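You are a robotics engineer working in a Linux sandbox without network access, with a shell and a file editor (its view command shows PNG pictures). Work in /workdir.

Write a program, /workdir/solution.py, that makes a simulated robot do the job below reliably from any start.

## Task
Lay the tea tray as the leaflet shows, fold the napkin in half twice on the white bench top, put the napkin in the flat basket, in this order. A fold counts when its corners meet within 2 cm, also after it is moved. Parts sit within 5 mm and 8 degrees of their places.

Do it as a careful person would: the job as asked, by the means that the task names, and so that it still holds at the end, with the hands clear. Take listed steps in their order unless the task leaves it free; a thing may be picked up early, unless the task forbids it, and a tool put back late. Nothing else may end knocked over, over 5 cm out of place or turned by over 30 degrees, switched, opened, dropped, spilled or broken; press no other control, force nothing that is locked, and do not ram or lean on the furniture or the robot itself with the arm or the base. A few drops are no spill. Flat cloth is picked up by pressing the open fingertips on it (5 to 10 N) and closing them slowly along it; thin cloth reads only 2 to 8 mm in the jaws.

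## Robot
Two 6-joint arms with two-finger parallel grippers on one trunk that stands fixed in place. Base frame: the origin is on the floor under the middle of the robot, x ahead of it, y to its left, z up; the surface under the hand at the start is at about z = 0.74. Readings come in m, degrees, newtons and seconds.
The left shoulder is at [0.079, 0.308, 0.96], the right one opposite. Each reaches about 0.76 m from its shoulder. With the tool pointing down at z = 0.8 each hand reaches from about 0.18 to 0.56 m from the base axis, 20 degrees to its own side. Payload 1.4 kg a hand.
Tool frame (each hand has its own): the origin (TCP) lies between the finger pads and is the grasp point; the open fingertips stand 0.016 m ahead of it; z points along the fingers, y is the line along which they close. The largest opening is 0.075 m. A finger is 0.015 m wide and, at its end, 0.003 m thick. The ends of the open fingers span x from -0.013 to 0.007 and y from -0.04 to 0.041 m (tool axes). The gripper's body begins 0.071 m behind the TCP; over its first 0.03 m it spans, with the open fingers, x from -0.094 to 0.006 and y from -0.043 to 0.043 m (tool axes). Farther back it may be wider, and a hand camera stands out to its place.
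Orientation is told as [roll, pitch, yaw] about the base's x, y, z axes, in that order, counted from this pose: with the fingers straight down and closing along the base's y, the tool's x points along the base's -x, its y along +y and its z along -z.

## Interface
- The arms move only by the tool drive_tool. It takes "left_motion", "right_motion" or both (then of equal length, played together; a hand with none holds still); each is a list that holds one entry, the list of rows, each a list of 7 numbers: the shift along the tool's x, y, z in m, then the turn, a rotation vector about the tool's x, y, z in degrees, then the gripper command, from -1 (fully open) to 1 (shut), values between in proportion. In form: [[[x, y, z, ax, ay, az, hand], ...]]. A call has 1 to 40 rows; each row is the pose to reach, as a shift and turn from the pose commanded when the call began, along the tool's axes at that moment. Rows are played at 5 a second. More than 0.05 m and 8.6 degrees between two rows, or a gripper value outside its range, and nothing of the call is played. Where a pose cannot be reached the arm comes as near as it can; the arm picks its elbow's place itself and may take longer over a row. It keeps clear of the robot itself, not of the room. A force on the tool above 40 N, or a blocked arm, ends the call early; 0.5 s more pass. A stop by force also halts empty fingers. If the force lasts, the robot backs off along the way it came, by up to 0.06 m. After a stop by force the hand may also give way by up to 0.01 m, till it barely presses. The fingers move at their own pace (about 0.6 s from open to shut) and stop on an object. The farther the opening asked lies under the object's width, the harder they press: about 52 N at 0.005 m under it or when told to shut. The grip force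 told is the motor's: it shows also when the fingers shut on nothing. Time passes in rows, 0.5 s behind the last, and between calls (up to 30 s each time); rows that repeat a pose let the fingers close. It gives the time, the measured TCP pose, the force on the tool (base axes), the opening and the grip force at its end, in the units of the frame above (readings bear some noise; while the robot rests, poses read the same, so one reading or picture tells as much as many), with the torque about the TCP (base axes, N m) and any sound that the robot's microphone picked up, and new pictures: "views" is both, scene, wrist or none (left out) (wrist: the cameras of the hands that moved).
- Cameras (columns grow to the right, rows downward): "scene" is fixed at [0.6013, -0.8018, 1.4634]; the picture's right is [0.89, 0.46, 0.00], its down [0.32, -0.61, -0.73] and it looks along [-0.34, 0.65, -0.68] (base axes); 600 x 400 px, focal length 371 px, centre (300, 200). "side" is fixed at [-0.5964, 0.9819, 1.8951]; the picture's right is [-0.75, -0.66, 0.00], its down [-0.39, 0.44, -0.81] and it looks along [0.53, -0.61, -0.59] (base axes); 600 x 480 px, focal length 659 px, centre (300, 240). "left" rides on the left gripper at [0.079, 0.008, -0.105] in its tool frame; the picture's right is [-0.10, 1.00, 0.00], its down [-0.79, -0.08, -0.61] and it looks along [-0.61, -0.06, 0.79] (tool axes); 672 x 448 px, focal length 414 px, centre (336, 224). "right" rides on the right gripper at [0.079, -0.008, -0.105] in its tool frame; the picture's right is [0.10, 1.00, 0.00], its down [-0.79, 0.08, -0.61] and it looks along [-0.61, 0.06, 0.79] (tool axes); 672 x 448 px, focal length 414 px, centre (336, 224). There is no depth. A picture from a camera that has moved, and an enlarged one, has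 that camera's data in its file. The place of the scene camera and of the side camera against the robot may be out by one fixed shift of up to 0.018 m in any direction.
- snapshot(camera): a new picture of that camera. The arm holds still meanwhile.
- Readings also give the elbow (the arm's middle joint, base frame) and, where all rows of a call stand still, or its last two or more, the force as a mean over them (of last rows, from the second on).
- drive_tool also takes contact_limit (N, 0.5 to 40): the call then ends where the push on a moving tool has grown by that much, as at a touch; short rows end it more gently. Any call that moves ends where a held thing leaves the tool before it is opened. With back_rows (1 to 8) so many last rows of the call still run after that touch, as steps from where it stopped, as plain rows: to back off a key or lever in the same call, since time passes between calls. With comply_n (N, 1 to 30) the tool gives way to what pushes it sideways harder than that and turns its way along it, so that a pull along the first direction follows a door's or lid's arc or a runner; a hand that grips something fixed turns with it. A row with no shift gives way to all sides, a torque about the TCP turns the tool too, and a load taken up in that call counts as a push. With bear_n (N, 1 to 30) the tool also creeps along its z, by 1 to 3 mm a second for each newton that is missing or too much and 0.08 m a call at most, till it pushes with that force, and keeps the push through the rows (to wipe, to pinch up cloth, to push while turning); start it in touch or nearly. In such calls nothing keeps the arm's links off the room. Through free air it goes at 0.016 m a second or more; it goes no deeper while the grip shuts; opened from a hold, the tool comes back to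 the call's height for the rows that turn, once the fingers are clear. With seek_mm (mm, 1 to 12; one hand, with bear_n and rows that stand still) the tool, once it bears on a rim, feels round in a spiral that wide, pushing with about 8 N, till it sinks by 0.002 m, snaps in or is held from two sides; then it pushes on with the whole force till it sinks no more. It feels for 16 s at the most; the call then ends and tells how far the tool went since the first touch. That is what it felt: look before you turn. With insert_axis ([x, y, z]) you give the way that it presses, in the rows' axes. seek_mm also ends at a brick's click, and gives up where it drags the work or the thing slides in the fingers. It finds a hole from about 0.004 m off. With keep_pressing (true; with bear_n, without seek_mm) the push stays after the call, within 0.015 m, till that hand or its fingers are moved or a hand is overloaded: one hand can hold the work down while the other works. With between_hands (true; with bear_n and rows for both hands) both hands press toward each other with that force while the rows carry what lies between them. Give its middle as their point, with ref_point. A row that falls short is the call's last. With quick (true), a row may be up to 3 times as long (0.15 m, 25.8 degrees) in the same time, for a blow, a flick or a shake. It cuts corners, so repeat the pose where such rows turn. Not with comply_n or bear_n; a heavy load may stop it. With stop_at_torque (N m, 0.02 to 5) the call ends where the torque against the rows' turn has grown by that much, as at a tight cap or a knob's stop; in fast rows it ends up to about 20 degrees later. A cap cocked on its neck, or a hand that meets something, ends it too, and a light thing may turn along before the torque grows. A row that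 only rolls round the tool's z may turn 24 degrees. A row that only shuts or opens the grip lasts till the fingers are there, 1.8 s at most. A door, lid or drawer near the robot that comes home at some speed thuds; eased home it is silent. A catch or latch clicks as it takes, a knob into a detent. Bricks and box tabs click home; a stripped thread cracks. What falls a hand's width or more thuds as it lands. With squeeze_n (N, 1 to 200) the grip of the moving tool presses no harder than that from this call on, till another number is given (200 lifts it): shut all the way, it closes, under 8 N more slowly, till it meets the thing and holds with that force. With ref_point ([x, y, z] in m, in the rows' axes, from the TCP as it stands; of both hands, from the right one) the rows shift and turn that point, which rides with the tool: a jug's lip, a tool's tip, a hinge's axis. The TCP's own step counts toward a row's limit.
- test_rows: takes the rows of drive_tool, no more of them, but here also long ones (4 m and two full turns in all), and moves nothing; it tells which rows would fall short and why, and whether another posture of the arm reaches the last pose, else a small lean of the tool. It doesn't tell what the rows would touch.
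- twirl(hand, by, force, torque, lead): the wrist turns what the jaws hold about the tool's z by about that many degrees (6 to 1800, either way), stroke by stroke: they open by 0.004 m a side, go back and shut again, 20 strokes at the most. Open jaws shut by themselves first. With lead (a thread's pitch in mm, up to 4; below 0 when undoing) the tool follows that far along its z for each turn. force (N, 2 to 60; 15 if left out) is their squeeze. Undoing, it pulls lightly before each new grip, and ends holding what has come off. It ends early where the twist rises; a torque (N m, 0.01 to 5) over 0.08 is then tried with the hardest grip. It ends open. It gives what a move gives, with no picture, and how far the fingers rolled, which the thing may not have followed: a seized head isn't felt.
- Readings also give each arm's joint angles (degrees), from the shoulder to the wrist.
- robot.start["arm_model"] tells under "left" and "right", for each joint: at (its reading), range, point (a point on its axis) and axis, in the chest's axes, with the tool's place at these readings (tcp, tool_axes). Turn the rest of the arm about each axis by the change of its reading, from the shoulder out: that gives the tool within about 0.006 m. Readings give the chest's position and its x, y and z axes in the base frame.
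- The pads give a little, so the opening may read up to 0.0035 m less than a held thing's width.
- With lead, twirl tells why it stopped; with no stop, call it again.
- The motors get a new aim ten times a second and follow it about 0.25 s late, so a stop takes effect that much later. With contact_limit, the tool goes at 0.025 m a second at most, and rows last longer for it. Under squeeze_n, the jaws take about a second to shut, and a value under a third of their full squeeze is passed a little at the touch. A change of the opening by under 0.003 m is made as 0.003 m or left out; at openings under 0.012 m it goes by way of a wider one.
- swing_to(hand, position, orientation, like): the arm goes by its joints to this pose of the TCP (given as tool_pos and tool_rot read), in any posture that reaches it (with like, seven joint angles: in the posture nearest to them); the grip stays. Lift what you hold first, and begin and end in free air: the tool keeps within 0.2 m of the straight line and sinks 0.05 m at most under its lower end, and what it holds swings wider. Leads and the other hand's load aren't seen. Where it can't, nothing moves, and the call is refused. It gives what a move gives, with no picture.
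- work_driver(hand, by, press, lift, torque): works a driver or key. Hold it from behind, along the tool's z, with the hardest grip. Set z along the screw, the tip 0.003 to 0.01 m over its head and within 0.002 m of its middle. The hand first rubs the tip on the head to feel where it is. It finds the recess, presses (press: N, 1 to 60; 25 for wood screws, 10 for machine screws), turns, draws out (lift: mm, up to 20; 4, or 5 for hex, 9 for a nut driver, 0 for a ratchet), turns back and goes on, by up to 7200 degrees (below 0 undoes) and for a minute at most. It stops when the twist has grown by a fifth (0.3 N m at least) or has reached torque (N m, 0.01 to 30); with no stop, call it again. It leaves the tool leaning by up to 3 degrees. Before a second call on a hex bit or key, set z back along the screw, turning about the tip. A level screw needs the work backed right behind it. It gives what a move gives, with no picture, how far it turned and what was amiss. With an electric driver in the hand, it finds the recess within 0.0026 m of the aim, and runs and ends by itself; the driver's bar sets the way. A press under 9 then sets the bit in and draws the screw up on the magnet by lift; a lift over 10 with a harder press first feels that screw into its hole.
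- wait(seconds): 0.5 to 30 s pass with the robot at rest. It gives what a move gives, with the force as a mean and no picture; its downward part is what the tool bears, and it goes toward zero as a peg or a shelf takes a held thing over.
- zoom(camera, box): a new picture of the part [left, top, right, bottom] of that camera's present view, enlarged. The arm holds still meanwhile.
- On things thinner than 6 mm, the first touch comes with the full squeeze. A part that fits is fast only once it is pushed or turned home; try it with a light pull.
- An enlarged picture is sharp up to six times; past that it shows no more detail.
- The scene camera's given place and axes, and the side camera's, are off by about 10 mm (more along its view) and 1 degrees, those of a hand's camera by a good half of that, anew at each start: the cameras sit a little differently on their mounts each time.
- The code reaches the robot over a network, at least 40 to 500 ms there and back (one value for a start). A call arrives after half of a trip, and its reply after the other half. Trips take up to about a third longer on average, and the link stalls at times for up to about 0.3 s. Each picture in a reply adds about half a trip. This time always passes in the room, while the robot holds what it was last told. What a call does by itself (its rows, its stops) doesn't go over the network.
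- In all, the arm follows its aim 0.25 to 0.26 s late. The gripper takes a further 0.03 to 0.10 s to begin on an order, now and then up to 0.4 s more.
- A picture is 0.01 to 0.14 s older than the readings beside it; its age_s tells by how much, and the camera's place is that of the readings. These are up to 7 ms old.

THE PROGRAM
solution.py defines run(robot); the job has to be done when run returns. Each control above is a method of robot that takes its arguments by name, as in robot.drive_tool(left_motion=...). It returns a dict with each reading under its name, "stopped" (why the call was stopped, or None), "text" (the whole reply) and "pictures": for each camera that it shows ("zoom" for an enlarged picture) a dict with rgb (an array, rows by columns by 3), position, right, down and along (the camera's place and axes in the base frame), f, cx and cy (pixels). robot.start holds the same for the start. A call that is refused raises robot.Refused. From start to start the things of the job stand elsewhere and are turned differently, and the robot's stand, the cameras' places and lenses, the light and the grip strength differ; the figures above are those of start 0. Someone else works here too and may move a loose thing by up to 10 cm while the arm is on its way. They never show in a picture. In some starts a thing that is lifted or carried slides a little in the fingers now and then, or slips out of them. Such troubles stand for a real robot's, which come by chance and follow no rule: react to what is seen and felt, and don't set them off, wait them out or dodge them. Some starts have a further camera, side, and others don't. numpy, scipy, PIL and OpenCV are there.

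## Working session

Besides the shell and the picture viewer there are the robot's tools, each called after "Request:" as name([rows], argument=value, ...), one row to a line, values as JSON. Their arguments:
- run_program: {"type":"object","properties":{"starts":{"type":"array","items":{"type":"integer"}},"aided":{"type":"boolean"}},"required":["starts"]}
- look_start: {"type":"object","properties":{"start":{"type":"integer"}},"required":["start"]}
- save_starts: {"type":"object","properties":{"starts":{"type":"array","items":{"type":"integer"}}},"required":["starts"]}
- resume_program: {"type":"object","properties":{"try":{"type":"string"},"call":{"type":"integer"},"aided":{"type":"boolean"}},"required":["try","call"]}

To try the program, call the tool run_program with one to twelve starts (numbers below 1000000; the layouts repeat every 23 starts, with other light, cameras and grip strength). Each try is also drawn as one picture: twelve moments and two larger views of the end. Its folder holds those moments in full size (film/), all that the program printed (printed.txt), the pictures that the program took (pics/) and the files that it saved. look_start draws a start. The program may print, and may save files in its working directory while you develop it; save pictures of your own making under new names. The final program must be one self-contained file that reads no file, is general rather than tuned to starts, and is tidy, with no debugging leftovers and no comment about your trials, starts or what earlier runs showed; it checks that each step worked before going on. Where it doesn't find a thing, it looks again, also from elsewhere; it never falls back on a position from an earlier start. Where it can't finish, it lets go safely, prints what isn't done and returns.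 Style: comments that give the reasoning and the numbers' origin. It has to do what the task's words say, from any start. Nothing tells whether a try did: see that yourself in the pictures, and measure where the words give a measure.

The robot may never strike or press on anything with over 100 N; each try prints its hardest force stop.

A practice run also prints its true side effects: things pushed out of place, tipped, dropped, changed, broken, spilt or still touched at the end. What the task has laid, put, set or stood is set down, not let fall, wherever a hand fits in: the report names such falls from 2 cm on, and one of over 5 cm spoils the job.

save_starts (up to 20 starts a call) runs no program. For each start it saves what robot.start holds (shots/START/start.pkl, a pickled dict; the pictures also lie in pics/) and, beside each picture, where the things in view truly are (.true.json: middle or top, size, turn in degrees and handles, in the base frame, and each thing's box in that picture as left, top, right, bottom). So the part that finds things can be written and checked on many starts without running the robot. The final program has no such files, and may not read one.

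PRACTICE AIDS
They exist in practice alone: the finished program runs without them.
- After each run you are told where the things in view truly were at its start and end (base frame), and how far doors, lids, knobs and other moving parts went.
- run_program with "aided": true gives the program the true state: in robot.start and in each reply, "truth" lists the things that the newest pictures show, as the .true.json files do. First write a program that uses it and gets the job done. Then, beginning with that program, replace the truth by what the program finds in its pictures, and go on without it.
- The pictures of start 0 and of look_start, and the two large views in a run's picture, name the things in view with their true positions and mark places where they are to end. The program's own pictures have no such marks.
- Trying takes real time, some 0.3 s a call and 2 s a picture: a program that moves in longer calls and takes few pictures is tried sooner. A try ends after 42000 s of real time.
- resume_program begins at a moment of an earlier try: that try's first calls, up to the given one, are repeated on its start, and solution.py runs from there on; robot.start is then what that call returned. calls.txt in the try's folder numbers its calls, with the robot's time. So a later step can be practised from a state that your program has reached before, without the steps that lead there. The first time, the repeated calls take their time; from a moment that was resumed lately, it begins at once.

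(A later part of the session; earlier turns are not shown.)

```bash
cd /workdir && cat src/80_napkin.py && cat exp/s.py exp/nap.py exp/devlog.py && cat t48.py
```

```text
# ---------------------------------------------------------------- the napkin

NAPKIN = Kind('napkin', None, [((0.14, 0.8), (-0.1, 0.035))], None)
NAPKIN_SIDE = 0.304
LAYER = 0.002
CLOTH_STEP = 0.002
CLOTH_GRID = grid_over([0.13, -0.62], [0.76, 0.42], CLOTH_STEP)


class Cloth:
    """The napkin's outline as seen from above, pieced together from pictures."""

    def __init__(self, room, views, level=BENCH + LAYER):
        views = [view.without(room.parts) for view in views]
        red = sum(view.from_above(tint_of(view, NAPKIN), CLOTH_GRID, level) for view in views)
        shown = sum(view.from_above(view.clear, CLOTH_GRID, level) for view in views)
        # The tray's wood is reddish too.
        off_tray = (abs(room.tray.local(np.insert(CLOTH_GRID, 2, BENCH, axis=-1))[..., :2]) > TRAY_HALF + 0.008).any(axis=-1)
        self.seen, red = shown > 0.9, red * off_tray / np.maximum(shown, 0.9)
        # Closing by 14 mm takes out the white stripes.
        self.mask = cv2.morphologyEx((red > 0.5).astype(np.uint8), cv2.MORPH_CLOSE, np.ones((7, 7)))
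        contour = max(cv2.findContours(self.mask, cv2.RETR_EXTERNAL, cv2.CHAIN_APPROX_NONE)[0], key=len, default=())
        if len(contour) < 60:
            raise Trouble('the napkin is not to be seen')
        columns, rows = contour[:, 0].T
        self.outline = np.insert(CLOTH_GRID[rows, columns], 2, BENCH, axis=1)
        self.sure = cv2.erode(self.seen.astype(np.uint8), np.ones((9, 9)))[rows, columns] > 0
        (x, y), _, degrees = cv2.minAreaRect(self.outline[:, :2].astype(np.float32))
        self.middle, self.axes = np.array([x, y, BENCH]), about_z(rad((degrees + 45) % 90 - 45))
        self.size = np.ptp(self.outline @ self.axes, axis=0)[:2]

    def farthest(self, direction):
        return self.outline[(self.outline @ direction).argmax()]

    def hem(self, point, outward):
        """Where the line through a point leaves the outline in this direction."""
        near = self.outline[abs((self.outline - point) @ np.cross(UP, outward)) < 0.007]
        reach = (near - point) @ outward
        return point + np.median(reach[reach > reach.max() - 0.008]) * outward

    def middle_of_side(self, outward):
        """The point of a side that lies halfway between the two hems that meet it."""
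        along = np.cross(UP, outward)
        ends = [self.hem(self.farthest(outward + way) - 0.018 * outward, way) for way in (along, -along)]
        return self.hem((ends[0] + ends[1]) / 2, outward)


def find_napkin(room, spot, level=BENCH + LAYER):
    """Look at the napkin, which lay about this spot, till all of its outline has been seen."""
    views = []
    for swing in (35, -20, 60, 0, -50, 30):
        arm = min(room.body.arms, key=lambda arm: arm.bearing(spot)[1])
        views += islice(looks_at(room, spot, [swing * -arm.sign], 0, 0.38), 1)
        with suppress(Trouble):
            cloth = Cloth(room, views, level) if views else None
            if cloth and cloth.sure.mean() > 0.97:
                return cloth
            spot = cloth.outline[~cloth.sure].mean(axis=0) if cloth else spot
    raise Trouble('the napkin is not to be seen whole')


class Pinch(namedtuple('Pinch', 'arm tips yaw side tilt roll')):
    """A hand at the cloth's hem, known by the middle of its fingertips.

    The cloth lies to the left (side 1) or right (-1) of the hand's yaw; `roll` lowers the outer finger.
    """

    @property
    def inward(self):
        return flat(self.yaw + self.side * np.pi / 2)

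    def shifted(self, by):
        return self._replace(tips=self.tips + by)

    def posture(self, seed=None):
        axes = turn(self.roll * np.cross(self.inward, UP)) @ hand_axes(self.yaw, self.tilt)
        return self.arm.solve(self.tips - FINGERTIP * axes[:, 2], axes, seed)


def pinch_at(arm, tips, inward, roll):
    side = min((1, -1), key=lambda side: abs(wrapped(heading(inward) - side * np.pi / 2 - arm.bearing(tips)[0])))
    return Pinch(arm, tips, heading(inward) - side * np.pi / 2, side, 0.0, roll)


def leaned(room, pinches, rolls=None, gap=0.0):
    """These pinches with the leans, nearest to their own, at which they are in easy reach and keep clear."""
    choices = []
    for pinch in pinches:
        clearance, found = room.gauge(pinch.arm, alone=True), []
        for tilt, roll in product(rad(np.arange(0, 41, 8)), [pinch.roll] if rolls is None else rolls):
            option = pinch._replace(tilt=tilt, roll=roll)
            q = option.posture()
            if q is not None and q[2] > EASY_ELBOW and clearance(q, gap) > 0.003:
                cost = np.hypot(tilt - pinch.tilt, roll - pinch.roll) + 0.5 * np.hypot(tilt, roll - 0.15)
                found.append((cost + 4 * max(0, abs(q[5]) - 1.85), option, arm_balls(pinch.arm, q, gap)))
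        choices.append(found)
    best, least = None, np.inf
    for pair in sorted(product(*choices), key=lambda pair: sum(choice[0] for choice in pair)):
        costs, options, balls = zip(*pair)
        if sum(costs) > least:
            break
        space = between(*balls) if len(balls) > 1 else 1.0
        if space > 0.012 and sum(costs) + 25 * max(0, 0.04 - space) < least:
            best, least = options, sum(costs) + 25 * max(0, 0.04 - space)
    if not best:
        raise Trouble('the hands do not reach the napkin there')
    return best


def between(one, other):
    """The least distance between two sets of balls."""
    return (cdist(one[0], other[0]) - one[1][:, None] - other[1]).min()


def move_pinches(room, stages, step=0.015, gaps=None, count=None, **options):
    """Move the hands together through stages, each a pinch for every hand; the first is where they are."""
    tracks = {pinch.arm: [pinch.arm.goal] for pinch in stages[0]}
    for before, after in zip(stages, stages[1:]):
        rows = count or 1 + int(max(max(np.linalg.norm(b.tips - a.tips) / step,
                                        np.linalg.norm([b.yaw - a.yaw, b.tilt - a.tilt, b.roll - a.roll]) / rad(5))
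                                    for a, b in zip(before, after)))
        for (a, b), t in product(zip(before, after), np.arange(1, rows + 1) / rows):
            pinch = Pinch(a.arm, *(x + t * (y - x) for x, y in zip(a[1:], b[1:])))
            tracks[a.arm].append(pinch.posture(tracks[a.arm][-1]))
            if tracks[a.arm][-1] is None:
                raise Trouble(f'the {a.arm.side} arm does not reach that far')
    return room.body.play({arm: track[1:] for arm, track in tracks.items()}, gaps, **options)


AIR_ROLLS = rad([-16, -6, 4, 14, 24])


def drape(room, pinches, marks):
    """Stages that take the line between the fingertips through marks: (its middle, its turn from now)."""
    middle = np.mean([pinch.tips for pinch in pinches], axis=0)
    stages, last = [tuple(pinches)], (middle, 0.0)
    for mark in marks:
        count = 1 + int(max(np.linalg.norm(mark[0] - last[0]) / 0.1, abs(mark[1] - last[1]) / 0.5))
        for t in np.arange(1, count + 1) / count:
            place, angle = (x + t * (y - x) for x, y in zip(last, mark))
            stages.append(leaned(room, [now._replace(tips=place + about_z(angle) @ (first.tips - middle), yaw=first.yaw + angle)
                                        for first, now in zip(pinches, stages[-1])], AIR_ROLLS))
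        last = mark
    return stages
def ends(robot,k,u,v):
    """bottom corner from top corner at end k (0 left): inward along the strip, toward the crease, up; and the hems' lengths"""
    C=nap(robot); t,b=((3,0),(2,1))[k]; d=(C[b]-C[t])*1e3
    return '[%d %d %d|%d %d]'%(d@u,d@v,d[2],apart(C[3],C[2])*1e3,apart(C[0],C[1])*1e3)
def scrape(room,ps,gap,force,step=.0022,most=10,fixed=None):
    ps=[p._replace(roll=rad(fixed) if fixed else np.arcsin(step/gap)) for p in ps]; approach(room,ps,gap); ps,pushes=bear(room,ps,force); start=ps
    def at(g):
        roll=rad(fixed) if fixed else min(np.arcsin(step/max(g,.008)),rad(most))
        return [p._replace(roll=roll,tips=p.tips+(g*np.sin(roll)-gap*np.sin(p.roll))/2*UP) for p in start]
    now=gap; halts=0
    for _ in range(4):
        gs=np.linspace(now,.013,max(2,int((now-.013)/.005)+1))
        if now<.016 or move_pinches(room,[at(g) for g in gs],count=1,gaps={p.arm:np.r_[gs[1:]] for p in ps},pushes=pushes): break
        now=max(p.arm.gap for p in ps); pushes=bear(room,at(now),force)[1]; halts+=1
    move_pinches(room,[at(.013),at(.004)],count=1,gaps={p.arm:0 for p in ps},pushes=pushes,squeeze_n=30); ps=at(.004); move_pinches(room,[ps,ps],count=3,pushes=pushes,squeeze_n=200)
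    return ease_off(room,ps,pushes)
def drop(room,ps,gap=.05,level=.012):
    low=[p._replace(tips=at_height(p.tips,room.floor[p.arm]+level),roll=0.) for p in ps]; move(room,[ps,low],.008)
    wide=[p.shifted(-(gap/2-.004)*p.inward) for p in low]; gs=np.linspace(.012,gap,5); move_pinches(room,[low,wide],count=5,gaps={p.arm:gs for p in ps})
    return move(room,[wide,raised(wide,.04)],.012)
GRIPS=dict(A=(50,8,7,20,None),B=(45,10,7,20,None),C=(56,8,7,20,None),D=(50,8,7,10,None),E=(50,8,7,20,4),F=(55,-6,6,22,0),G=(46,-3,6,22,0),H=(50,8,12,20,None),S=(50,8,7,15,None))
CREASE=dict(a=(50,8,7,32,None),b=(55,-6,8,32,0),c=(50,8,7,42,None),d=(55,-6,8,42,0))
def run(robot):
    global rep
    rep=lambda *a:None; tr=globals()['trace']; globals()['trace']=lambda *a: a[0]=='up' or tr(*a)
    robot,room,n=setup(robot); B=room.body; X,Y=flat(0),flat(np.pi/2); nap.ang=0.
    i='100 102 103 11 8 6 2 0 19 111 108 21'.split().index(n); names=iter((list(GRIPS)*20)[i*6:]); cn=iter((list(CREASE)*20)[i*2:])
    room.park=lambda arm:None
    def frame():
        C=nap(robot); w=unit(at_height((C[[0,3]]-C[[1,2]]).mean(0),0)); return C,w,np.cross(UP,w)
    def test(k,name):
        C,w,v=frame(); u=-w*(1-2*k); arm=B.arms[k]; two=C[[(3,0),(2,1)][k],:]; gap,out,force,inset,fixed=GRIPS.get(name) or CREASE[name]; gap,out,inset=gap/1e3,out/1e3,inset/1e3
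        along=(min if out>0 else max)(two@u); across=max(two@v); s0=ends(robot,k,u,v)
        if name=='S': p=pinch_at(arm,at_height((max(two@u)+inset)*u+(min(two@v)+gap/2-out)*v,BENCH+.001),v,0.)
        else: p=pinch_at(arm,at_height((along+gap/2-out)*u+(across+(inset if name in GRIPS else .146-inset))*v,BENCH+.001),u,0.)
        try:
            ps=leaned(room,[p],gap=gap); ps=pinch_up(room,ps,gap,force) if fixed==0 else scrape(room,ps,gap,force,fixed=fixed)
        except Trouble as e: trace('skip',name,e); room.follow(arm,lifted(arm,arm.goal,.80)); return
        high=[p._replace(roll=0.,tips=p.tips+.04*UP+.02*u) for p in ps]; move(room,[ps,high],.012); s1=ends(robot,k,u,v); g=arm.gap; robot.tag=name; B.look(arm)
        drop(room,move(room,[high,[p.shifted(-.005*u) for p in ps]],.012)); trace(name,arm.side[0],'%.1f'%(g*1e3),s0,s1,ends(robot,k,u,v)); robot.tag=name+'r'; B.look(arm); robot.tag=''
    def lay(st,ps):
        st=floored(room,st); move(room,[ps]+st[1:4],.016); move(room,st[3:],.014); let_go(room,st[-1],-X,.007)
        trace('FOLD',ends(robot,0,-Y,-X),ends(robot,1,Y,-X))
    def marks(first,ang,roll): 
        l=lay_marks(mid,0.,-1); return [(at_height(first,BENCH+.001),ang,(roll,)),(at_height(first+.02*X,BENCH+.07),ang,FREE),(at_height((first+l[0][0])/2,l[0][0][2]+.012),ang/2,FREE)]+l
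    try:
        C=nap(robot); c=C.mean(0); mid=np.array([.375,c[1],BENCH])
        st=plan(room,marks(c,heading((C[[3,2]]-C[[0,1]]).mean(0)),0),.122,.055); lay(st,pinch_up(room,st[0],.055))
        for r in range(3):
            for k in (0,1): test(k,next(names))
            if r==2: break
            C,w,v=frame(); gap=(.046,.04,.054)[i%3]; st=plan(room,marks(C.mean(0)+(.146+.008-gap/2)*v,heading(-v),2),.122,gap)
            if not st: raise Trouble('no rehang')
            ps=pinch_up(room,st[0],gap,7); trace('rehang',gap,[a.gap for a in B.arms]); lay(st,ps)
        for k in (0,1): test(k,next(cn))
    except Trouble as e: print('GAVE UP',robot.tag,e); trace('GAVE UP',e)
    except Exception:
        import traceback; trace(traceback.format_exc()); print('CRASH')
    finally: save_room(robot,room)
import os
def setup(robot):
    robot=LOG[0]=Logged(robot); B=Body(robot); room=Room(B); n=os.getcwd().split('start')[-1]; c=CALS[n]
    for a in B.arms:
        o,sh,m,r=map(np.array,c[a.side]); a.offset,a.shift,a.mount,a.mount_axes=o,sh,m,turn(r); B.renew_aim(a)
    room.tray,room.basket=Tray(*c['marks'][0]),Basket(*c['marks'][1]); room.unknown=0; room.leaflet=Leaflet([.69,0,BENCH],0.,1.)
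    K={'small cup':CUP,'tea tin':TIN,'tea strainer':STRAINER,'teapot lid':LID,'clay teapot':TEAPOT}
    for t in robot.start['truth']:
        if t['name'] in K:
            p=at_height(t['centre'],BENCH); R=about_z(rad(t['yaw']))
            room.parts.append(Part(K[t['name']],p-R@[.022,.0145,0]*(t['name']=='clay teapot'),R))
    return robot,room,n
def nap(robot,label=''):
    for t in robot.last.get('truth',[]):
        if t['name']=='napkin':
            C=np.array(t['own_corners']); d=lambda i,j:((C[i]-C[j])*1e3@about_z(getattr(nap,'ang',0.))).round().astype(int)[:2].tolist()
            if label: trace('NAP',label,'top %d'%((t['top_z']-BENCH)*1e3),'open',t['lies_open'],'x',d(3,0),d(2,1),'y',d(0,1),d(3,2),'max %d'%(cdist(C,C).max()*1e3),'z',((C[:,2]-BENCH)*1e3).round().astype(int))
            return C
def shot(robot,at,half=55):
    p=robot.start['pictures']['scene']; l=np.array([p['right'],p['down'],p['along']])@(at-p['position']); u=np.array([p['cx'],p['cy']])+p['f']*l[:2]/l[2]
    robot.zoom(camera='scene',box=[int(u[0]-1.5*half),int(u[1]-half),int(u[0]+1.5*half),int(u[1]+half)])
import pickle, time
class Logged:
    """dev only: records every call"""
    def __init__(s,robot):
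        s.__dict__.update(r=robot,start=robot.start,Refused=robot.Refused,log=[],tag='',last=robot.start,truth={})
    def __getattr__(s,n):
        f=getattr(s.r,n)
        def call(**k):
            r=f(**k)
            if 'clock' in r: s.last=r
            rec={a:b for a,b in r.items() if a!='pictures'}
            rec['pictures']={c:dict({a:b for a,b in p.items() if a!='rgb'},png=cv2.imencode('.png',np.asarray(p['rgb']))[1]) for c,p in r.get('pictures',{}).items()}
            s.log.append(dict(n=len(s.log)+1,call=n,args=k,tag=s.tag,r=rec))
            return r
        return call
    def extra(s): return [l for l in s.last['text'].split('\n') if not l.startswith(('left_','right_','chest','clock','left joints','right joints'))]
    def save(s,**k): pickle.dump(dict(start=s.start,log=s.log,**k),open('log.pkl','wb'))
LOG=[None]
def trace(*a):
    r=LOG[0]; print(len(r.log) if r else '',*[np.array2string(x,precision=3,suppress_small=True,separator=',').replace(' ','') if isinstance(x,np.ndarray) else x for x in a],file=TRACE)
    if r and a[0] in('HOP',): r.tag=a[1]
import sys,io
TRACE=open('trace.txt','w',buffering=1)

def save_room(robot,room):
    robot.save(cal={a.side:(a.offset,a.shift,a.mount,a.mount_axes) for a in room.body.arms},marks=[t and (*t.place[:2],t.yaw) for t in (room.tray,room.basket)])
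import pickle,glob,sys,numpy as np
for d in sorted(glob.glob('runs/02[789]_start*'))if len(sys.argv)<2 else sorted(glob.glob('runs/%s_start*'%sys.argv[1])):
    L=pickle.load(open(d+'/log.pkl','rb'))['log']; rows=[]
    for e in L:
        t=[t for t in e['r'].get('truth',[]) if t['name']=='napkin']
        if t and e['call']=='drive_tool': rows.append((e,t[0],np.array(t[0]['own_corners'])*1e3))
    k=next(i for i,(e,t,C) in enumerate(rows) if t['top_z']>.86); C0=rows[0][2]
    # pinched: how far each corner has come along the napkin's own x
    ax=(C0[3]+C0[2]-C0[0]-C0[1]); ax/=np.linalg.norm(ax); P=(rows[k-1][2]-C0)@ax
    H=rows[k][2]; out=d[5:].replace('_start',' ').ljust(8)+'in L %d %d R %d %d'%(P[0],-P[3],P[1],-P[2])+' top %d'%(rows[k-1][1]['top_z']*1e3-740)
    v=H[0]+H[3]-H[1]-H[2]; v[2]=0; v/=np.linalg.norm(v); u=np.cross(v,[0,0,1])
    out+=' | hang dz %d %d  flare %d %d  lat %d %d z %d'%(H[0,2]-H[3,2],H[1,2]-H[2,2],(H[3]-H[0])@u,(H[2]-H[1])@u,(H[3]-H[0])@v,(H[2]-H[1])@v,H[:,2].min()-740)
    H=rows[k+1][2]; out+=' | laid %d %d lat %d'%((H[3]-H[0])@u,(H[2]-H[1])@u,(H[3]-H[0])@v)
    print(out)
```

```bash
cd /workdir && cat src/10_geometry.py src/20_arm.py src/25_body.py
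```

```text
from collections import namedtuple
from contextlib import suppress
from copy import copy
from functools import cached_property, partial
from itertools import chain, islice, product

import cv2
import numpy as np
from scipy.optimize import least_squares
from scipy.spatial import cKDTree
from scipy.spatial.distance import cdist
from scipy.spatial.transform import Rotation

BENCH = 0.74
UP = np.array([0.0, 0.0, 1.0])
FINGERS_DOWN = np.diag([-1.0, 1.0, -1.0])
rad = np.radians


class Trouble(Exception):
    """A step did not work; the caller may look again and retry."""


def turn(vector):
    """Rotation matrix of a rotation vector."""
    return cv2.Rodrigues(np.asarray(vector, float))[0]


def turn_of(matrix):
    """Rotation vector of a rotation matrix."""
    return Rotation.from_matrix(matrix).as_rotvec()


def about_z(angle):
    return turn([0.0, 0.0, angle])


def hand_axes(yaw, tilt):
    """Tool axes with level jaws, the fingers leaning by tilt toward the compass direction yaw."""
    return about_z(yaw) @ turn([0.0, -tilt, 0.0]) @ FINGERS_DOWN


def wrapped(angle):
    return (angle + np.pi) % (2 * np.pi) - np.pi


def heading(vector):
    return np.arctan2(vector[1], vector[0])


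def flat(angle):
    return np.array([np.cos(angle), np.sin(angle), 0.0])


def unit(vector):
    return vector / np.linalg.norm(vector, axis=-1, keepdims=True)


def at_height(point, z):
    return np.array([point[0], point[1], z])


def apart(a, b):
    """Distance of two points as seen from above."""
    return float(np.hypot(a[0] - b[0], a[1] - b[1]))


def squared_up(matrix):
    u, _, v = np.linalg.svd(matrix)
    return u @ v


# ---------------------------------------------------------------- the arms

JOINTS = [0, 1, 3, 4, 5, 6]  # the third of the seven readings is not a joint
FULL_GAP = 0.075
FINGERTIP = 0.016  # ahead of the TCP
# Nominal place and rotation vector of each hand camera in its tool frame.
MOUNTS = {'left': ([0.0792, 0.0079, -0.1054], [-0.4969, -0.5473, 1.6017]),
          'right': ([0.0794, -0.0078, -0.1045], [-0.5336, -0.4839, 1.4153])}
# How far each joint trails its command when it slides (friction over stiffness).
FRICTION = rad([0.24, 0.65, 0.55, 0.42, 0.40, 0.40])
# The joints' stiffness in N m per radian, from how far the arm gives under a known push.
STIFFNESS = np.array([80.0, 80.0, 80.0, 10.0, 10.0, 10.0])
# How far each joint gives beyond its reading, per metre of lever to the hand's weight.
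GIVE = np.array([0.0, 0.02, 0.0, 0.18, 0.2, 0.0])
# The elbow is straight at 14 degrees. Near that the arm can no longer correct its reach, and
# the joints' friction reads as a force large enough to stop it; so it stays well bent if it can.
LEAST_ELBOW, EASY_ELBOW = rad(22), rad(44)


class Arm:
    """Kinematics, calibration and state of one arm.

    Joint angles are always the motors' readings. Poses are true ones: the
    wrist sits some degrees off its readings and the whole arm a few
    centimetres off its place, which `offset` and `shift` make good.
    """

    def __init__(self, start, side):
        model, chest = start['arm_model'][side], np.array(start['chest position'])
        self.side, self.sign = side, 1 if side == 'left' else -1
        self.model_at = rad(model['at'])[JOINTS]
        self.low, self.high = rad(model['range'])[JOINTS].T + rad([[2.5], [-2.5]])
        self.low[2] = LEAST_ELBOW
        self.points = np.array(model['point'])[JOINTS] + chest
        self.axes = unit(np.array(model['axis'])[JOINTS])
        self.tcp = np.array(model['tcp']) + chest
        self.tool_axes = squared_up(np.array(model['tool_axes']).T)
        self.offset, self.shift = np.zeros(6), np.zeros(3)
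        self.mount, self.mount_axes = np.array(MOUNTS[side][0]), turn(MOUNTS[side][1])
        self.q = self.model_at.copy()
        self.read(start)
        self.jaws = self.gap            # the opening last asked for
        self.goal = self.q.copy()       # where the joints were last meant to go
        self.drag = np.zeros(6)         # the command's lead over that, against friction
        self.sag = np.zeros(6)          # and against load, learnt from the readings
        self.aim = self.chain(self.q)[:2]
        self.load = self.held = None    # the part in the fingers, and its pose in the tool frame
        self.way_back = None          # the move that would return it
        self.white = np.full(3, 150, np.float32)  # the bench as this hand's camera last saw it

    def chain(self, q):
        """Tool place and axes, and each joint's point and axis, of the ideal arm."""
        axes, place = np.eye(3), np.zeros(3)
        points, directions = np.empty((6, 3)), np.empty((6, 3))
        for i in range(6):
            point = self.points[i]
            points[i], directions[i] = axes @ point + place, axes @ self.axes[i]
            step = turn(self.axes[i] * (q[i] - self.model_at[i]))
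            place, axes = place + axes @ (point - step @ point), axes @ step
        return axes @ self.tcp + place, axes @ self.tool_axes, points, directions

    def unchain(self, place, axes, seed, low, high):
        """Joint angles of the ideal arm for a pose, and how far they miss it."""
        q, miss = np.clip(seed, low, high), np.inf
        for _ in range(40):
            p, r, points, directions = self.chain(q)
            error = np.r_[place - p, 0.2 * turn_of(axes @ r.T)]
            before, miss = miss, np.linalg.norm(error)
            if miss < 3e-5 or abs(before - miss) < 2e-3 * miss:
                break
            jacobian = np.vstack([np.cross(directions, p - points).T, 0.2 * directions.T])
            step = np.linalg.solve(jacobian.T @ jacobian + 1e-5 * np.eye(6), jacobian.T @ error)
            q = np.clip(q + step * min(1.0, 0.5 / (abs(step).max() + 1e-9)), low, high)
        return q, miss

    def joints_read_at(self, place, axes):
        """Joint readings behind a pose reading, which is finer than they are."""
        return self.unchain(place, axes, self.q, self.low - 0.08, self.high + 0.08)[0]

    def read(self, reply):
        self.q = rad(reply[self.side + '_joint angles'])[JOINTS]
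        axes = Rotation.from_euler('xyz', reply[self.side + '_tool_rot'], degrees=True).as_matrix()
        self.q = self.joints_read_at(np.array(reply[self.side + '_tool_pos']), axes @ FINGERS_DOWN)
        self.gap = reply[self.side + '_finger_gap']
        self.force = np.array(reply[self.side + '_force'])

    def give(self, q):
        place, axes, points, directions = self.chain(q)
        lever = place - 0.1 * axes[:, 2] - points
        return GIVE * (directions[:, 1] * lever[:, 0] - directions[:, 0] * lever[:, 1])

    def true_chain(self, q):
        place, axes, points, _ = self.chain(q + self.offset + self.give(q + self.offset))
        return place + self.shift, axes, points + self.shift

    def pose(self, q=None):
        return self.true_chain(self.q if q is None else q)[:2]

    def bearing(self, place):
        """Compass direction and distance of a place from the shoulder's upright axis."""
        way = place - self.shift - self.points[0]
        return heading(way), np.hypot(way[0], way[1])

    def solve(self, place, axes, seed=None):
        """Joint readings that put the tool truly at this pose, or None."""
        if seed is None:
            azimuth = self.bearing(place)[0]
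            twist = wrapped(heading(axes[:, 1]) - np.pi / 2 - azimuth)
            seed = np.array([-self.sign * azimuth, 0.6, 1.4, 0.9, np.pi / 2, self.sign * twist])
        q, miss = self.unchain(place - self.shift, axes, seed + self.offset,
                               self.low + self.offset, self.high + self.offset)
        return q - self.offset - self.give(q - self.give(q)) if miss < 3e-4 else None

    def tips(self):
        place, axes = self.pose()
        return place + FINGERTIP * axes[:, 2]

    def lead_per_newton(self, q):
        """The command's lead that presses the fingertips straight down.

        A command that merely lies below the bench would also tip the hand, for the joints give unequally.
        """
        place, axes, points, directions = self.chain(q + self.offset)
        return -np.cross(directions, place + FINGERTIP * axes[:, 2] - points)[:, 2] / STIFFNESS

    def rows(self, track, gaps, pushes):
        """drive_tool rows for a track of joint angles, led ahead by friction, sag and the push."""
        place, axes = self.aim
        rows = []
        for q, gap, push in zip(track, gaps, pushes):
            self.drag = np.clip(self.drag + 6 * (q - self.goal), -FRICTION, FRICTION)
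            self.goal = q
            lead = self.drag + self.sag + push * self.lead_per_newton(q)
            self.aim = self.chain(np.clip(q + lead, self.low - 0.035, self.high + 0.035))[:2]
            rows.append([*(axes.T @ (self.aim[0] - place)), *np.degrees(turn_of(axes.T @ self.aim[1])),
                         np.clip(1 - 2 * gap / FULL_GAP, -1, 1)])
        self.jaws = gaps[-1]
        return [[[float(value) for value in row] for row in rows]]

    def learn_miss(self):
        """Lead the next command by what the last one missed; a joint that must turn back crosses its friction."""
        miss = self.goal - self.q
        back = (miss * self.drag < 0) & (abs(miss) > rad(0.12))
        self.drag[back] = 0.5 * FRICTION[back] * np.sign(miss[back])
        self.sag = np.clip(self.sag + 0.9 * miss, -rad(4), rad(4))


class Body:
    """Moves the arms and takes their pictures."""

    def __init__(self, robot):
        self.robot = robot
        self.left, self.right = self.arms = Arm(robot.start, 'left'), Arm(robot.start, 'right')

    def other(self, arm):
        return self.right if arm is self.left else self.left

    def take(self, reply):
        for arm in self.arms:
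            arm.read(reply)
        return reply

    def play(self, tracks, gaps=None, pushes=None, **options):
        """Play joint tracks ({arm: rows}) of equal length; gaps and pushes give each arm's opening and downward push."""
        count = len(next(iter(tracks.values())))
        plans = {arm: (track, np.broadcast_to((gaps or {}).get(arm, arm.jaws), count),
                       np.broadcast_to((pushes or {}).get(arm, 0.0), count)) for arm, track in tracks.items()}
        for first in range(0, count, 40):
            motions = {arm.side + '_motion': arm.rows(*(column[first:first + 40] for column in plan))
                       for arm, plan in plans.items()}
            reply = self.take(self.robot.drive_tool(**motions, **options))
            if reply['stopped'] or 'out of reach' in reply['text']:
                for arm in tracks:
                    self.lose_aim(arm)
                return False
        return True

    @staticmethod
    def lose_aim(arm):
        """After a stop the robot's command lies about where the arm is."""
        arm.goal, arm.drag, arm.sag = arm.q.copy(), np.zeros(6), np.zeros(6)
        arm.aim = arm.chain(arm.q)[:2]

    def renew_aim(self, arm):
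        """In free air, command the present pose outright, so that the command is known again."""
        place, axes = arm.chain(arm.q)[:2]
        angles = Rotation.from_matrix(axes @ FINGERS_DOWN).as_euler('xyz', degrees=True)
        self.lose_aim(arm)
        try:
            self.take(self.robot.swing_to(hand=arm.side, position=place.tolist(), orientation=angles.tolist(),
                                          like=np.insert(np.degrees(arm.q), 2, 0.0).tolist()))
        except self.robot.Refused:
            pass

    def settle(self, arms, within=0.001, tries=4):
        """Nudge the command till the readings are at the goal."""
        for _ in range(tries):
            off = [arm for arm in arms if np.linalg.norm(arm.pose()[0] - arm.pose(arm.goal)[0]) > within]
            if not off:
                break
            for arm in off:
                arm.learn_miss()
            self.play({arm: [arm.goal] for arm in off})

    def look(self, arm):
        picture = self.robot.snapshot(camera=arm.side)['pictures'][arm.side]
        return View(picture, arm)


def filled(corners, step):
    """Joint postures with more put between them, so that no joint turns by over `step` at once."""
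    return [corners[0]] + [q for a, b in zip(corners, corners[1:])
                           for q in np.linspace(a, b, 2 + int(abs(b - a).max() / step))[1:]]


def paced(arm, corners, step, sweep=rad(6.5)):
    """Rows through joint postures, at most `step` metres and `sweep` apart, easing in and out."""
    fine = np.array(filled(corners, 0.1))
    poses = [arm.pose(q) for q in fine]
    lengths = [max(np.linalg.norm(b[0] - a[0]) / step, np.linalg.norm(turn_of(b[1] @ a[1].T)) / sweep, 1e-6)
               for a, b in zip(poses, poses[1:])]
    along = np.r_[0, np.cumsum(lengths)]
    count = int(np.ceil(along[-1] + 1))
    speeds = np.minimum(1, 0.5 * np.minimum(np.arange(1, count + 1), np.arange(count, 0, -1)))
    marks = np.cumsum(speeds) / speeds.sum() * along[-1]
    return np.array([np.interp(marks, along, column) for column in fine.T]).T


def straight(arm, start, place, axes, spacing=0.015):
    """Postures along a straight line from posture `start` to a pose, or None."""
    p, r = arm.pose(start)
    swing = turn_of(axes @ r.T)
    count = int(max(np.linalg.norm(place - p) / spacing, np.linalg.norm(swing) / 0.12)) + 1
    track = [start]
    for t in np.arange(1, count + 1) / count:
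        track.append(arm.solve(p + t * (place - p), turn(t * swing) @ r, track[-1]))
        if track[-1] is None:
            return None
    return track
```

```bash
cd /workdir && cat src/50_room.py src/60_survey.py && cat exp/g.py build.sh mk.sh
```

```text
# ---------------------------------------------------------------- keeping clear

def finger_balls():
    """Balls (x, y, z, radius) that fill one finger, in the tool frame with y from its inner face."""
    balls = []
    for z in (0.014, 0.008, 0.001, -0.008, -0.019, -0.032, -0.047, -0.062):
        radius = np.interp(z, [-0.07, -0.051, -0.013, 0.016], [0.026, 0.021, 0.007, 0.003]) / 2
        far = np.interp(z, [-0.065, -0.033, 0.001, 0.016], [-0.09, -0.048, -0.018, -0.0054])
        count = int((0.006 - far) / max(2.5 * radius, 0.008)) + 1
        balls += [(x, radius, z, radius) for x in np.linspace(far + radius, 0.006 - radius, count)]
    return np.array(balls)


FINGER_BALLS = finger_balls()
OPEN_FINGERS = np.vstack([(FINGER_BALLS + [0, FULL_GAP / 2, 0, 0]) * [1, side, 1, 1] for side in (1, -1)])
# The gripper's body, the wrist behind it (0.044 off the TCP) and the camera's rod, with some room to spare.
HAND_BALLS = np.array([(x, y, -0.09, 0.022) for x in (-0.076, -0.044, -0.012) for y in (-0.028, 0, 0.028)]
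                      + [(-0.044, 0, z, 0.04) for z in (-0.125, -0.16, -0.2)]
                      + [(x, 0, -0.116, 0.012) for x in (0.005, 0.025, 0.045, 0.065)])
# The slab that carries the shoulders, as the robot's own reach test bounds it.
SLAB_FRONT, SLAB_TOP, SLAB_HALF = 0.15, 0.85, 0.52
# From the camera toward the middle of what the fingers leave free of its picture (tool axes).
SIGHT_LINE = np.array([-0.454, 0.0, 0.891])
RISES = (0, 0.008, 0.016, 0.028, 0.042, 0.06, 0.085, 0.12, 0.16)


def arm_balls(arm, q, gap):
    """Balls that fill the arm from its elbow on: (centres, radii), the fingers' first."""
    place, axes, joints = arm.true_chain(q)
    finger = FINGER_BALLS + [0, gap / 2, 0, 0]
    camera = np.r_[arm.mount - 0.009 * arm.mount_axes[:, 2], 0.017]
    hand = np.vstack([finger, finger * [1, -1, 1, 1], HAND_BALLS, camera])
    motor = joints[5] + 0.065 * unit(np.cross(np.cross(axes[:, 2], joints[4] - joints[5]), axes[:, 2])) + 0.03 * -axes[:, 2]
    links = np.vstack([motor, np.linspace(joints[3], joints[2], 6), np.linspace(joints[2], joints[1], 6)[1:4]])
    return np.vstack([place + hand[:, :3] @ axes.T, links]), np.r_[hand[:, 3], np.full(len(links), 0.045)]


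def rim_points(landmark, half, top):
    """Points along the top of a landmark's rectangular rim."""
    t = np.linspace(-1, 1, 60)
    square = np.vstack([np.c_[t, 0 * t + side][:, ::way] for side in (-1, 1) for way in (-1, 1)])
    return np.c_[landmark.place[:2] + square * half @ landmark.axes[:2, :2].T, np.full(len(square), top)]


class Room:
    """What is known to stand on the bench, and the ways round it."""

    def __init__(self, body):
        self.body, self.parts = body, []
        self.tray = self.basket = None
        self.leaflet = Leaflet([0.63, 0.0, BENCH], 0.0, 1.0)
        self.unknown = 0.08        # up to this height anything may stand, till the parts are found
        self.label_known = False   # whether the tin's turn has been read off an edge of its label

    def others(self, part):
        return [other for other in self.parts if other is not part]

    def note_label(self, tin, view, others=()):
        self.label_known |= read_label(tin, view, others, guess=not self.label_known)

    def gauge(self, arm, near=(), alone=False):
        """A function that tells the least distance of the arm (posture, opening) from everything.

        The parts in `near` are being worked on and may come 8 mm closer. `alone` leaves the other arm out.
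        """
        things = [part.at(part.kind.shape.skin) for part in self.parts if part not in near and part is not arm.load]
        things += [rim_points(thing, half, top) for thing, half, top
                   in ((self.tray, TRAY_HALF, TRAY_RIM), (self.basket, BASKET_HALF, BASKET_RIM)) if thing]
        trees = [(cKDTree(np.vstack(points)), allowance) for points, allowance
                 in ((things, 0.0), ([part.at(part.kind.shape.skin) for part in near], 0.008)) if points]
        other = self.body.other(arm)
        other_centres, other_radii = arm_balls(other, other.goal, other.jaws)
        fingers, ground = 2 * len(FINGER_BALLS), BENCH + self.unknown
        load = arm.load and arm.held[0] + arm.load.kind.shape.skin[::3] @ arm.held[1].T

        def clearance(q, gap):
            centres, radii = arm_balls(arm, q, gap)
            distances = [] if alone else [(cdist(centres, other_centres) - radii[:, None] - other_radii).min() - 0.01]
            centres, radii = centres[:-3], radii[:-3]
            distances += [(centres[fingers:, 2] - radii[fingers:]).min() - ground, centres[:, 2].min() - ground + 0.012]
            if load is not None:
                place, axes = arm.pose(q)
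                centres, radii = np.vstack([centres, place + load @ axes.T]), np.r_[radii, np.zeros(len(load))]
            for gaps in (from_trunk(centres), self.leaflet.distance(centres),
                         *(tree.query(centres, distance_upper_bound=0.1)[0] + more for tree, more in trees)):
                distances.append((gaps - radii).min())
            # The robot refuses to bring the camera or the open fingers near its trunk, and goes by its readings in that.
            place, axes = arm.chain(q)[:2]
            guarded = np.vstack([OPEN_FINGERS, np.r_[MOUNTS[arm.side][0], 0.006]])
            return min(*distances, (from_trunk(place + guarded[:, :3] @ axes.T) - guarded[:, 3]).min() - 0.012)
        return clearance

    def route(self, arm, goal, gap, near=()):
        """Postures from where the arm is to `goal` that keep clear, or None.

        A part may slip from the fingers, so it stays upright and as low as it can: each 25 mm
        above its lower end counts as much as going the way once more.
        """
        clearance = self.gauge(arm, near)
        ends = [(arm.pose(q)[0], clearance(q, gap) - 0.002) for q in (arm.goal, goal)]

        def clear(q):
            # 15 mm all round, or what the two ends leave while the hand is near them.
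            return q is not None and clearance(q, gap) > min(
                0.015, *(space + 0.1 * apart(arm.pose(q)[0], end) for end, space in ends))
        best, least = None, np.inf
        for bow in (0, 0.04, -0.04, 0.08, -0.08, 0.13, -0.13, 0.2, -0.2):
            stations = sweep(arm, arm.goal, goal, bow)
            places = np.array([place for place, _, _ in stations])
            steps = np.linalg.norm(np.gradient(places, axis=0), axis=1) + 1e-3
            rises, cost = [], steps.sum()
            for step, (place, axes, seed) in zip(steps, stations):
                if cost < least:
                    rises.append(next((rise for rise in RISES if clear(drawn_in(arm, place + rise * UP, axes, seed))), np.inf))
                    cost += step * rises[-1] / (0.025 if arm.load else 0.2)
            if cost < least:
                track = over_rises(arm, stations, rises, goal)
                if track and all(map(clear, track)):
                    best, least = track, cost
        return best

    def follow(self, arm, track, step=0.04, gap=None, **options):
        """Move through postures in free air."""
        if not self.body.play({arm: paced(arm, track, step)}, None if gap is None else {arm: gap}, **options):
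            self.body.renew_aim(arm)
            raise Trouble(f'the {arm.side} arm was stopped on its way')

    def go(self, arm, goal, gap=FULL_GAP, near=()):
        """Take the empty hand to a posture; False if there is no clear way."""
        track = self.route(arm, goal, max(gap, arm.jaws), near)
        if track:
            self.follow(arm, track, gap=gap)
        return bool(track)

    def park(self, arm):
        """Take the hand up and out to its own side."""
        goal = arm.solve(np.array([0.22, 0.55 * arm.sign, 1.02]), hand_axes(0.9 * arm.sign, 0.3))
        if abs(goal - arm.goal).max() > 0.2 and not self.go(arm, goal):
            raise Trouble(f'no way to take the {arm.side} arm aside')

    def peer(self, arm, spot, yaw, tilt, distance):
        """A picture of a spot, from as near to this direction (degrees) and distance as can be, or None."""
        clearance = self.gauge(arm)
        options = product((0, 15, -15, 35, -35), (0, 8, -8, 16, 26, 36), (1, 0.88, 1.12, 0.76, 1.3))
        for swing, lean, share in sorted(options, key=lambda o: abs(o[0]) / 2 + abs(o[1]) + 60 * abs(o[2] - 1)):
            axes = hand_axes(rad(yaw + swing), rad(tilt + lean))
            goal = arm.solve(spot - axes @ (share * distance * SIGHT_LINE + arm.mount), axes)
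            try:
                if goal is not None and goal[2] > EASY_ELBOW and clearance(goal, FULL_GAP) > 0.02 and self.go(arm, goal):
                    return self.body.look(arm)
            except Trouble:
                break
        return None


def from_trunk(points):
    """Distance of points from the slab and the two shoulder posts on it."""
    x, y, z = points.T
    beyond = np.maximum(np.c_[x - SLAB_FRONT, abs(y) - SLAB_HALF, z - SLAB_TOP], 0)
    return np.minimum(np.linalg.norm(beyond, axis=1), np.maximum(np.hypot(x - 0.06, abs(y) - 0.3) - 0.06, z - 1.02))


def drawn_in(arm, place, axes, seed):
    """The posture for a pose; where reach runs out, the hand draws back toward the shoulder. None if that fails."""
    there = arm.pose(seed)
    if np.allclose(there[0], place, atol=1e-4) and np.allclose(there[1], axes, atol=1e-3):
        return seed
    back = -flat(arm.bearing(place)[0])
    postures = (arm.solve(place + by * back, axes, seed) for by in (0, 0.008, 0.02, 0.04, 0.07, 0.11))
    return next((q for q in postures if q is not None and q[2] > min(seed[2], EASY_ELBOW) - 0.03), None)


def lifted(arm, q, z):
    """Postures that raise the TCP to a height, as far as it will go."""
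    (place, axes), track = arm.pose(q), [q]
    for height in np.linspace(place[2], z, int((z - place[2]) / 0.015) + 2)[1:] if z > place[2] + 0.002 else ():
        higher = drawn_in(arm, at_height(place, height), axes, track[-1])
        track += [] if higher is None else [higher]
    return track


def sweep(arm, start, end, bow):
    """Stations (place, axes, posture near it) on the joints' way, bowed aside in a half ellipse that deep."""
    p, far = arm.pose(start)[0], arm.pose(end)[0]
    aside = flat(heading(far - p) + np.pi / 2)
    count = int(max((np.linalg.norm(far - p) + 2 * abs(bow)) / 0.02, abs(end - start).max() / 0.12)) + 3
    stations = []
    for angle in np.linspace(0, np.pi, count):
        q = start + (end - start) * (angle / np.pi + (1 - np.cos(angle)) / 2) / 2
        place, axes = arm.pose(q)
        if arm.load:
            place, axes = at_height(place, min(p[2], far[2])), turn(np.cross(axes @ arm.held[1][:, 2], UP)) @ axes
        stations.append((place + bow * np.sin(angle) * aside, axes, q))
    return stations


def over_rises(arm, stations, rises, goal):
    """A track, in steps of 0.06 rad at most, that passes each station and its neighbours that high up, or None."""
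    index = np.arange(len(rises))
    heights = np.array([place[2] for place, _, _ in stations]) + rises
    heights[[0, -1]] = np.maximum(heights[[0, -1]], [arm.pose(q)[0][2] for q in (arm.goal, goal)])
    if arm.load or max(rises) > 0:
        heights = (heights - 0.025 * np.maximum(abs(index - index[:, None]) - 1, 0)).max(axis=1)
    corners = [drawn_in(arm, at_height(place, z), axes, seed) for (place, axes, seed), z in zip(stations, heights)]
    if any(q is None for q in corners):
        return None
    return filled(lifted(arm, arm.goal, heights[0]) + corners[1:-1] + lifted(arm, goal, heights[-1])[::-1], 0.06)


# ---------------------------------------------------------------- the survey

WORK_AREA = (0.19, -0.80), (0.86, 0.74)
# Looks over the left half of the bench, mirrored for the right: spot (x, y), yaw, tilt, distance.
# The first four cover it; the others see it from elsewhere.
OVERVIEW = [(0.32, 0.33, 0, 0, 0.38), (0.52, 0.50, 10, 12, 0.40), (0.54, 0.16, -10, 12, 0.40), (0.66, 0.34, 0, 22, 0.42),
            (0.36, 0.14, -40, 5, 0.38), (0.36, 0.54, 40, 5, 0.38), (0.58, 0.26, -45, 18, 0.40),
            (0.58, 0.46, 45, 18, 0.40), (0.62, 0.02, -20, 25, 0.40), (0.66, 0.62, 25, 25, 0.42)]
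# Looks at a landmark (yaw, tilt, distance) that turn the wrist's three joints enough to tell their errors apart.
ROUND_LOOKS = [(0, 0, 0.34), (70, 0, 0.33), (-70, 0, 0.33), (40, 12, 0.35), (-40, 12, 0.35), (100, 10, 0.33),
               (-100, 10, 0.33)]
SIDE_LOOKS = [(45, 15, 0.42), (80, 20, 0.45), (110, 20, 0.45)]


def overview(room, arm, looks):
    views = (room.peer(arm, np.array([x, arm.sign * y, BENCH]), arm.sign * yaw, tilt, distance)
             for x, y, yaw, tilt, distance in looks)
    return [view for view in views if view]


def looks_everywhere(room, looks):
    views = []
    for arm in room.body.arms:
        room.park(room.body.other(arm))
        views += overview(room, arm, looks)
    return views


def looks_at(room, spot, swings, tilt, distance):
    """Pictures of a spot by the nearer hand, from these directions off its straight way there, each when asked for."""
    arm = min(room.body.arms, key=lambda arm: arm.bearing(spot)[1])
    room.park(room.body.other(arm))
    ahead = np.degrees(arm.bearing(spot)[0])
    yield from filter(None, (room.peer(arm, spot, ahead + swing, tilt, distance) for swing in swings))


def sightings_of(landmark, views):
    """What these views tell of a landmark that is known only roughly, if they show enough of it."""
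    found = []
    for view in views:
        score, seen = landmark.search(view, np.degrees(landmark.yaw) + np.arange(-15, 16, 5))
        try:
            if score > 0.45:
                found.append(seen.sight(view)._replace(landmark=landmark))
        except Trouble:
            pass
    return found


def calibrate(room, arm, kind):
    """Find the landmark on an arm's side of the bench and calibrate the arm by it; gives it and the views taken."""
    room.park(room.body.other(arm))
    views = []
    for looks in (OVERVIEW[:4], OVERVIEW[4:]):
        views += overview(room, arm, looks)
        score, landmark = max((kind.search(view) for view in views), key=lambda match: match[0])
        if score > 0.62:
            break
    if score < 0.5:
        raise Trouble(f'the {kind.__name__.lower()} is not to be seen')
    close = [view for view in (room.peer(arm, landmark.place, *look) for look in ROUND_LOOKS) if view]
    # The tray ties the second arm into the first one's frame.
    across_bench = [view for view in (room.peer(arm, room.tray.place, *look) for look in SIDE_LOOKS if room.tray) if view]
    views += close + across_bench
    find_mount(arm, views)
    for view in views:
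        view.recalibrate()
    sightings = sightings_of(landmark, close) + sightings_of(room.tray, across_bench)
    while len(sightings) >= 3:
        misfits = fit_arm(arm, sightings, [landmark])
        if misfits.max() < 3:
            for view in views:
                view.recalibrate()
            return landmark, views
        del sightings[misfits.argmax()]
    raise Trouble(f'the {arm.side} arm could not be calibrated')


def find_parts(room, views):
    """Find the seven parts, looking again from elsewhere if one is not seen twice over."""
    for looks in (OVERVIEW[4:], OVERVIEW[:4], ()):
        # The teapot comes first, as bits of it look like its lid.
        parts = []
        for kind, count in ((TEAPOT, 1), (TIN, 1), (CUP, 3), (LID, 1), (STRAINER, 1)):
            parts += agreed_parts(kind, views, *WORK_AREA, BENCH, parts)[:count]
        if len(parts) == 7 and min(part.score for part in parts) > 0.55:
            break
        views = views + looks_everywhere(room, looks)
    if len(parts) < 7:
        raise Trouble('not all parts of the tea set are to be seen')
    room.parts, room.unknown = parts, 0.0
    tin = parts[1]
    for view in views:
        seek_label(room, tin, view)


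def seek_label(room, tin, view):
    """Unless the tin's turn is known, learn what this view tells of it."""
    if view and not room.label_known and view.inside(view.pixels(tin.middle)):
        seen = tin.fitted(view, standing(TIN), room.others(tin))
        if seen.score > 0.7:
            room.note_label(seen, view, room.others(tin))
            tin.axes = seen.axes


def survey(room):
    """Calibrate both arms and find everything on the bench."""
    room.tray, left_views = calibrate(room, room.body.left, Tray)
    room.basket, right_views = calibrate(room, room.body.right, Basket)
    room.leaflet = Leaflet.search(left_views + right_views)
    find_parts(room, left_views + right_views)


def run(robot):
    robot=LOG[0]=Logged(robot); B=Body(robot); room=Room(B)
    try:
        for a in B.arms: B.renew_aim(a)
        robot.tag='survey'; survey(room)
        lay_tray(room)
        for a in B.arms: room.park(a)
    except Trouble as e: print('GAVE UP',e)
    except Exception:
        import traceback; trace(traceback.format_exc()); print('CRASH')
    finally: save_room(robot,room)
#!/bin/bash
cd /workdir
if [ -z "$1" ]; then cat src/*.py > solution.py; else cat src/*.py exp/devlog.py "$@" > solution.py; fi
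cat src/*.py > lib.py
python3 -c "import ast;ast.parse(open('solution.py').read())"; date
#!/bin/sh
cd /workdir; cat src/*.py exp/devlog.py exp/cals.py exp/nap.py "$@" > solution.py
```

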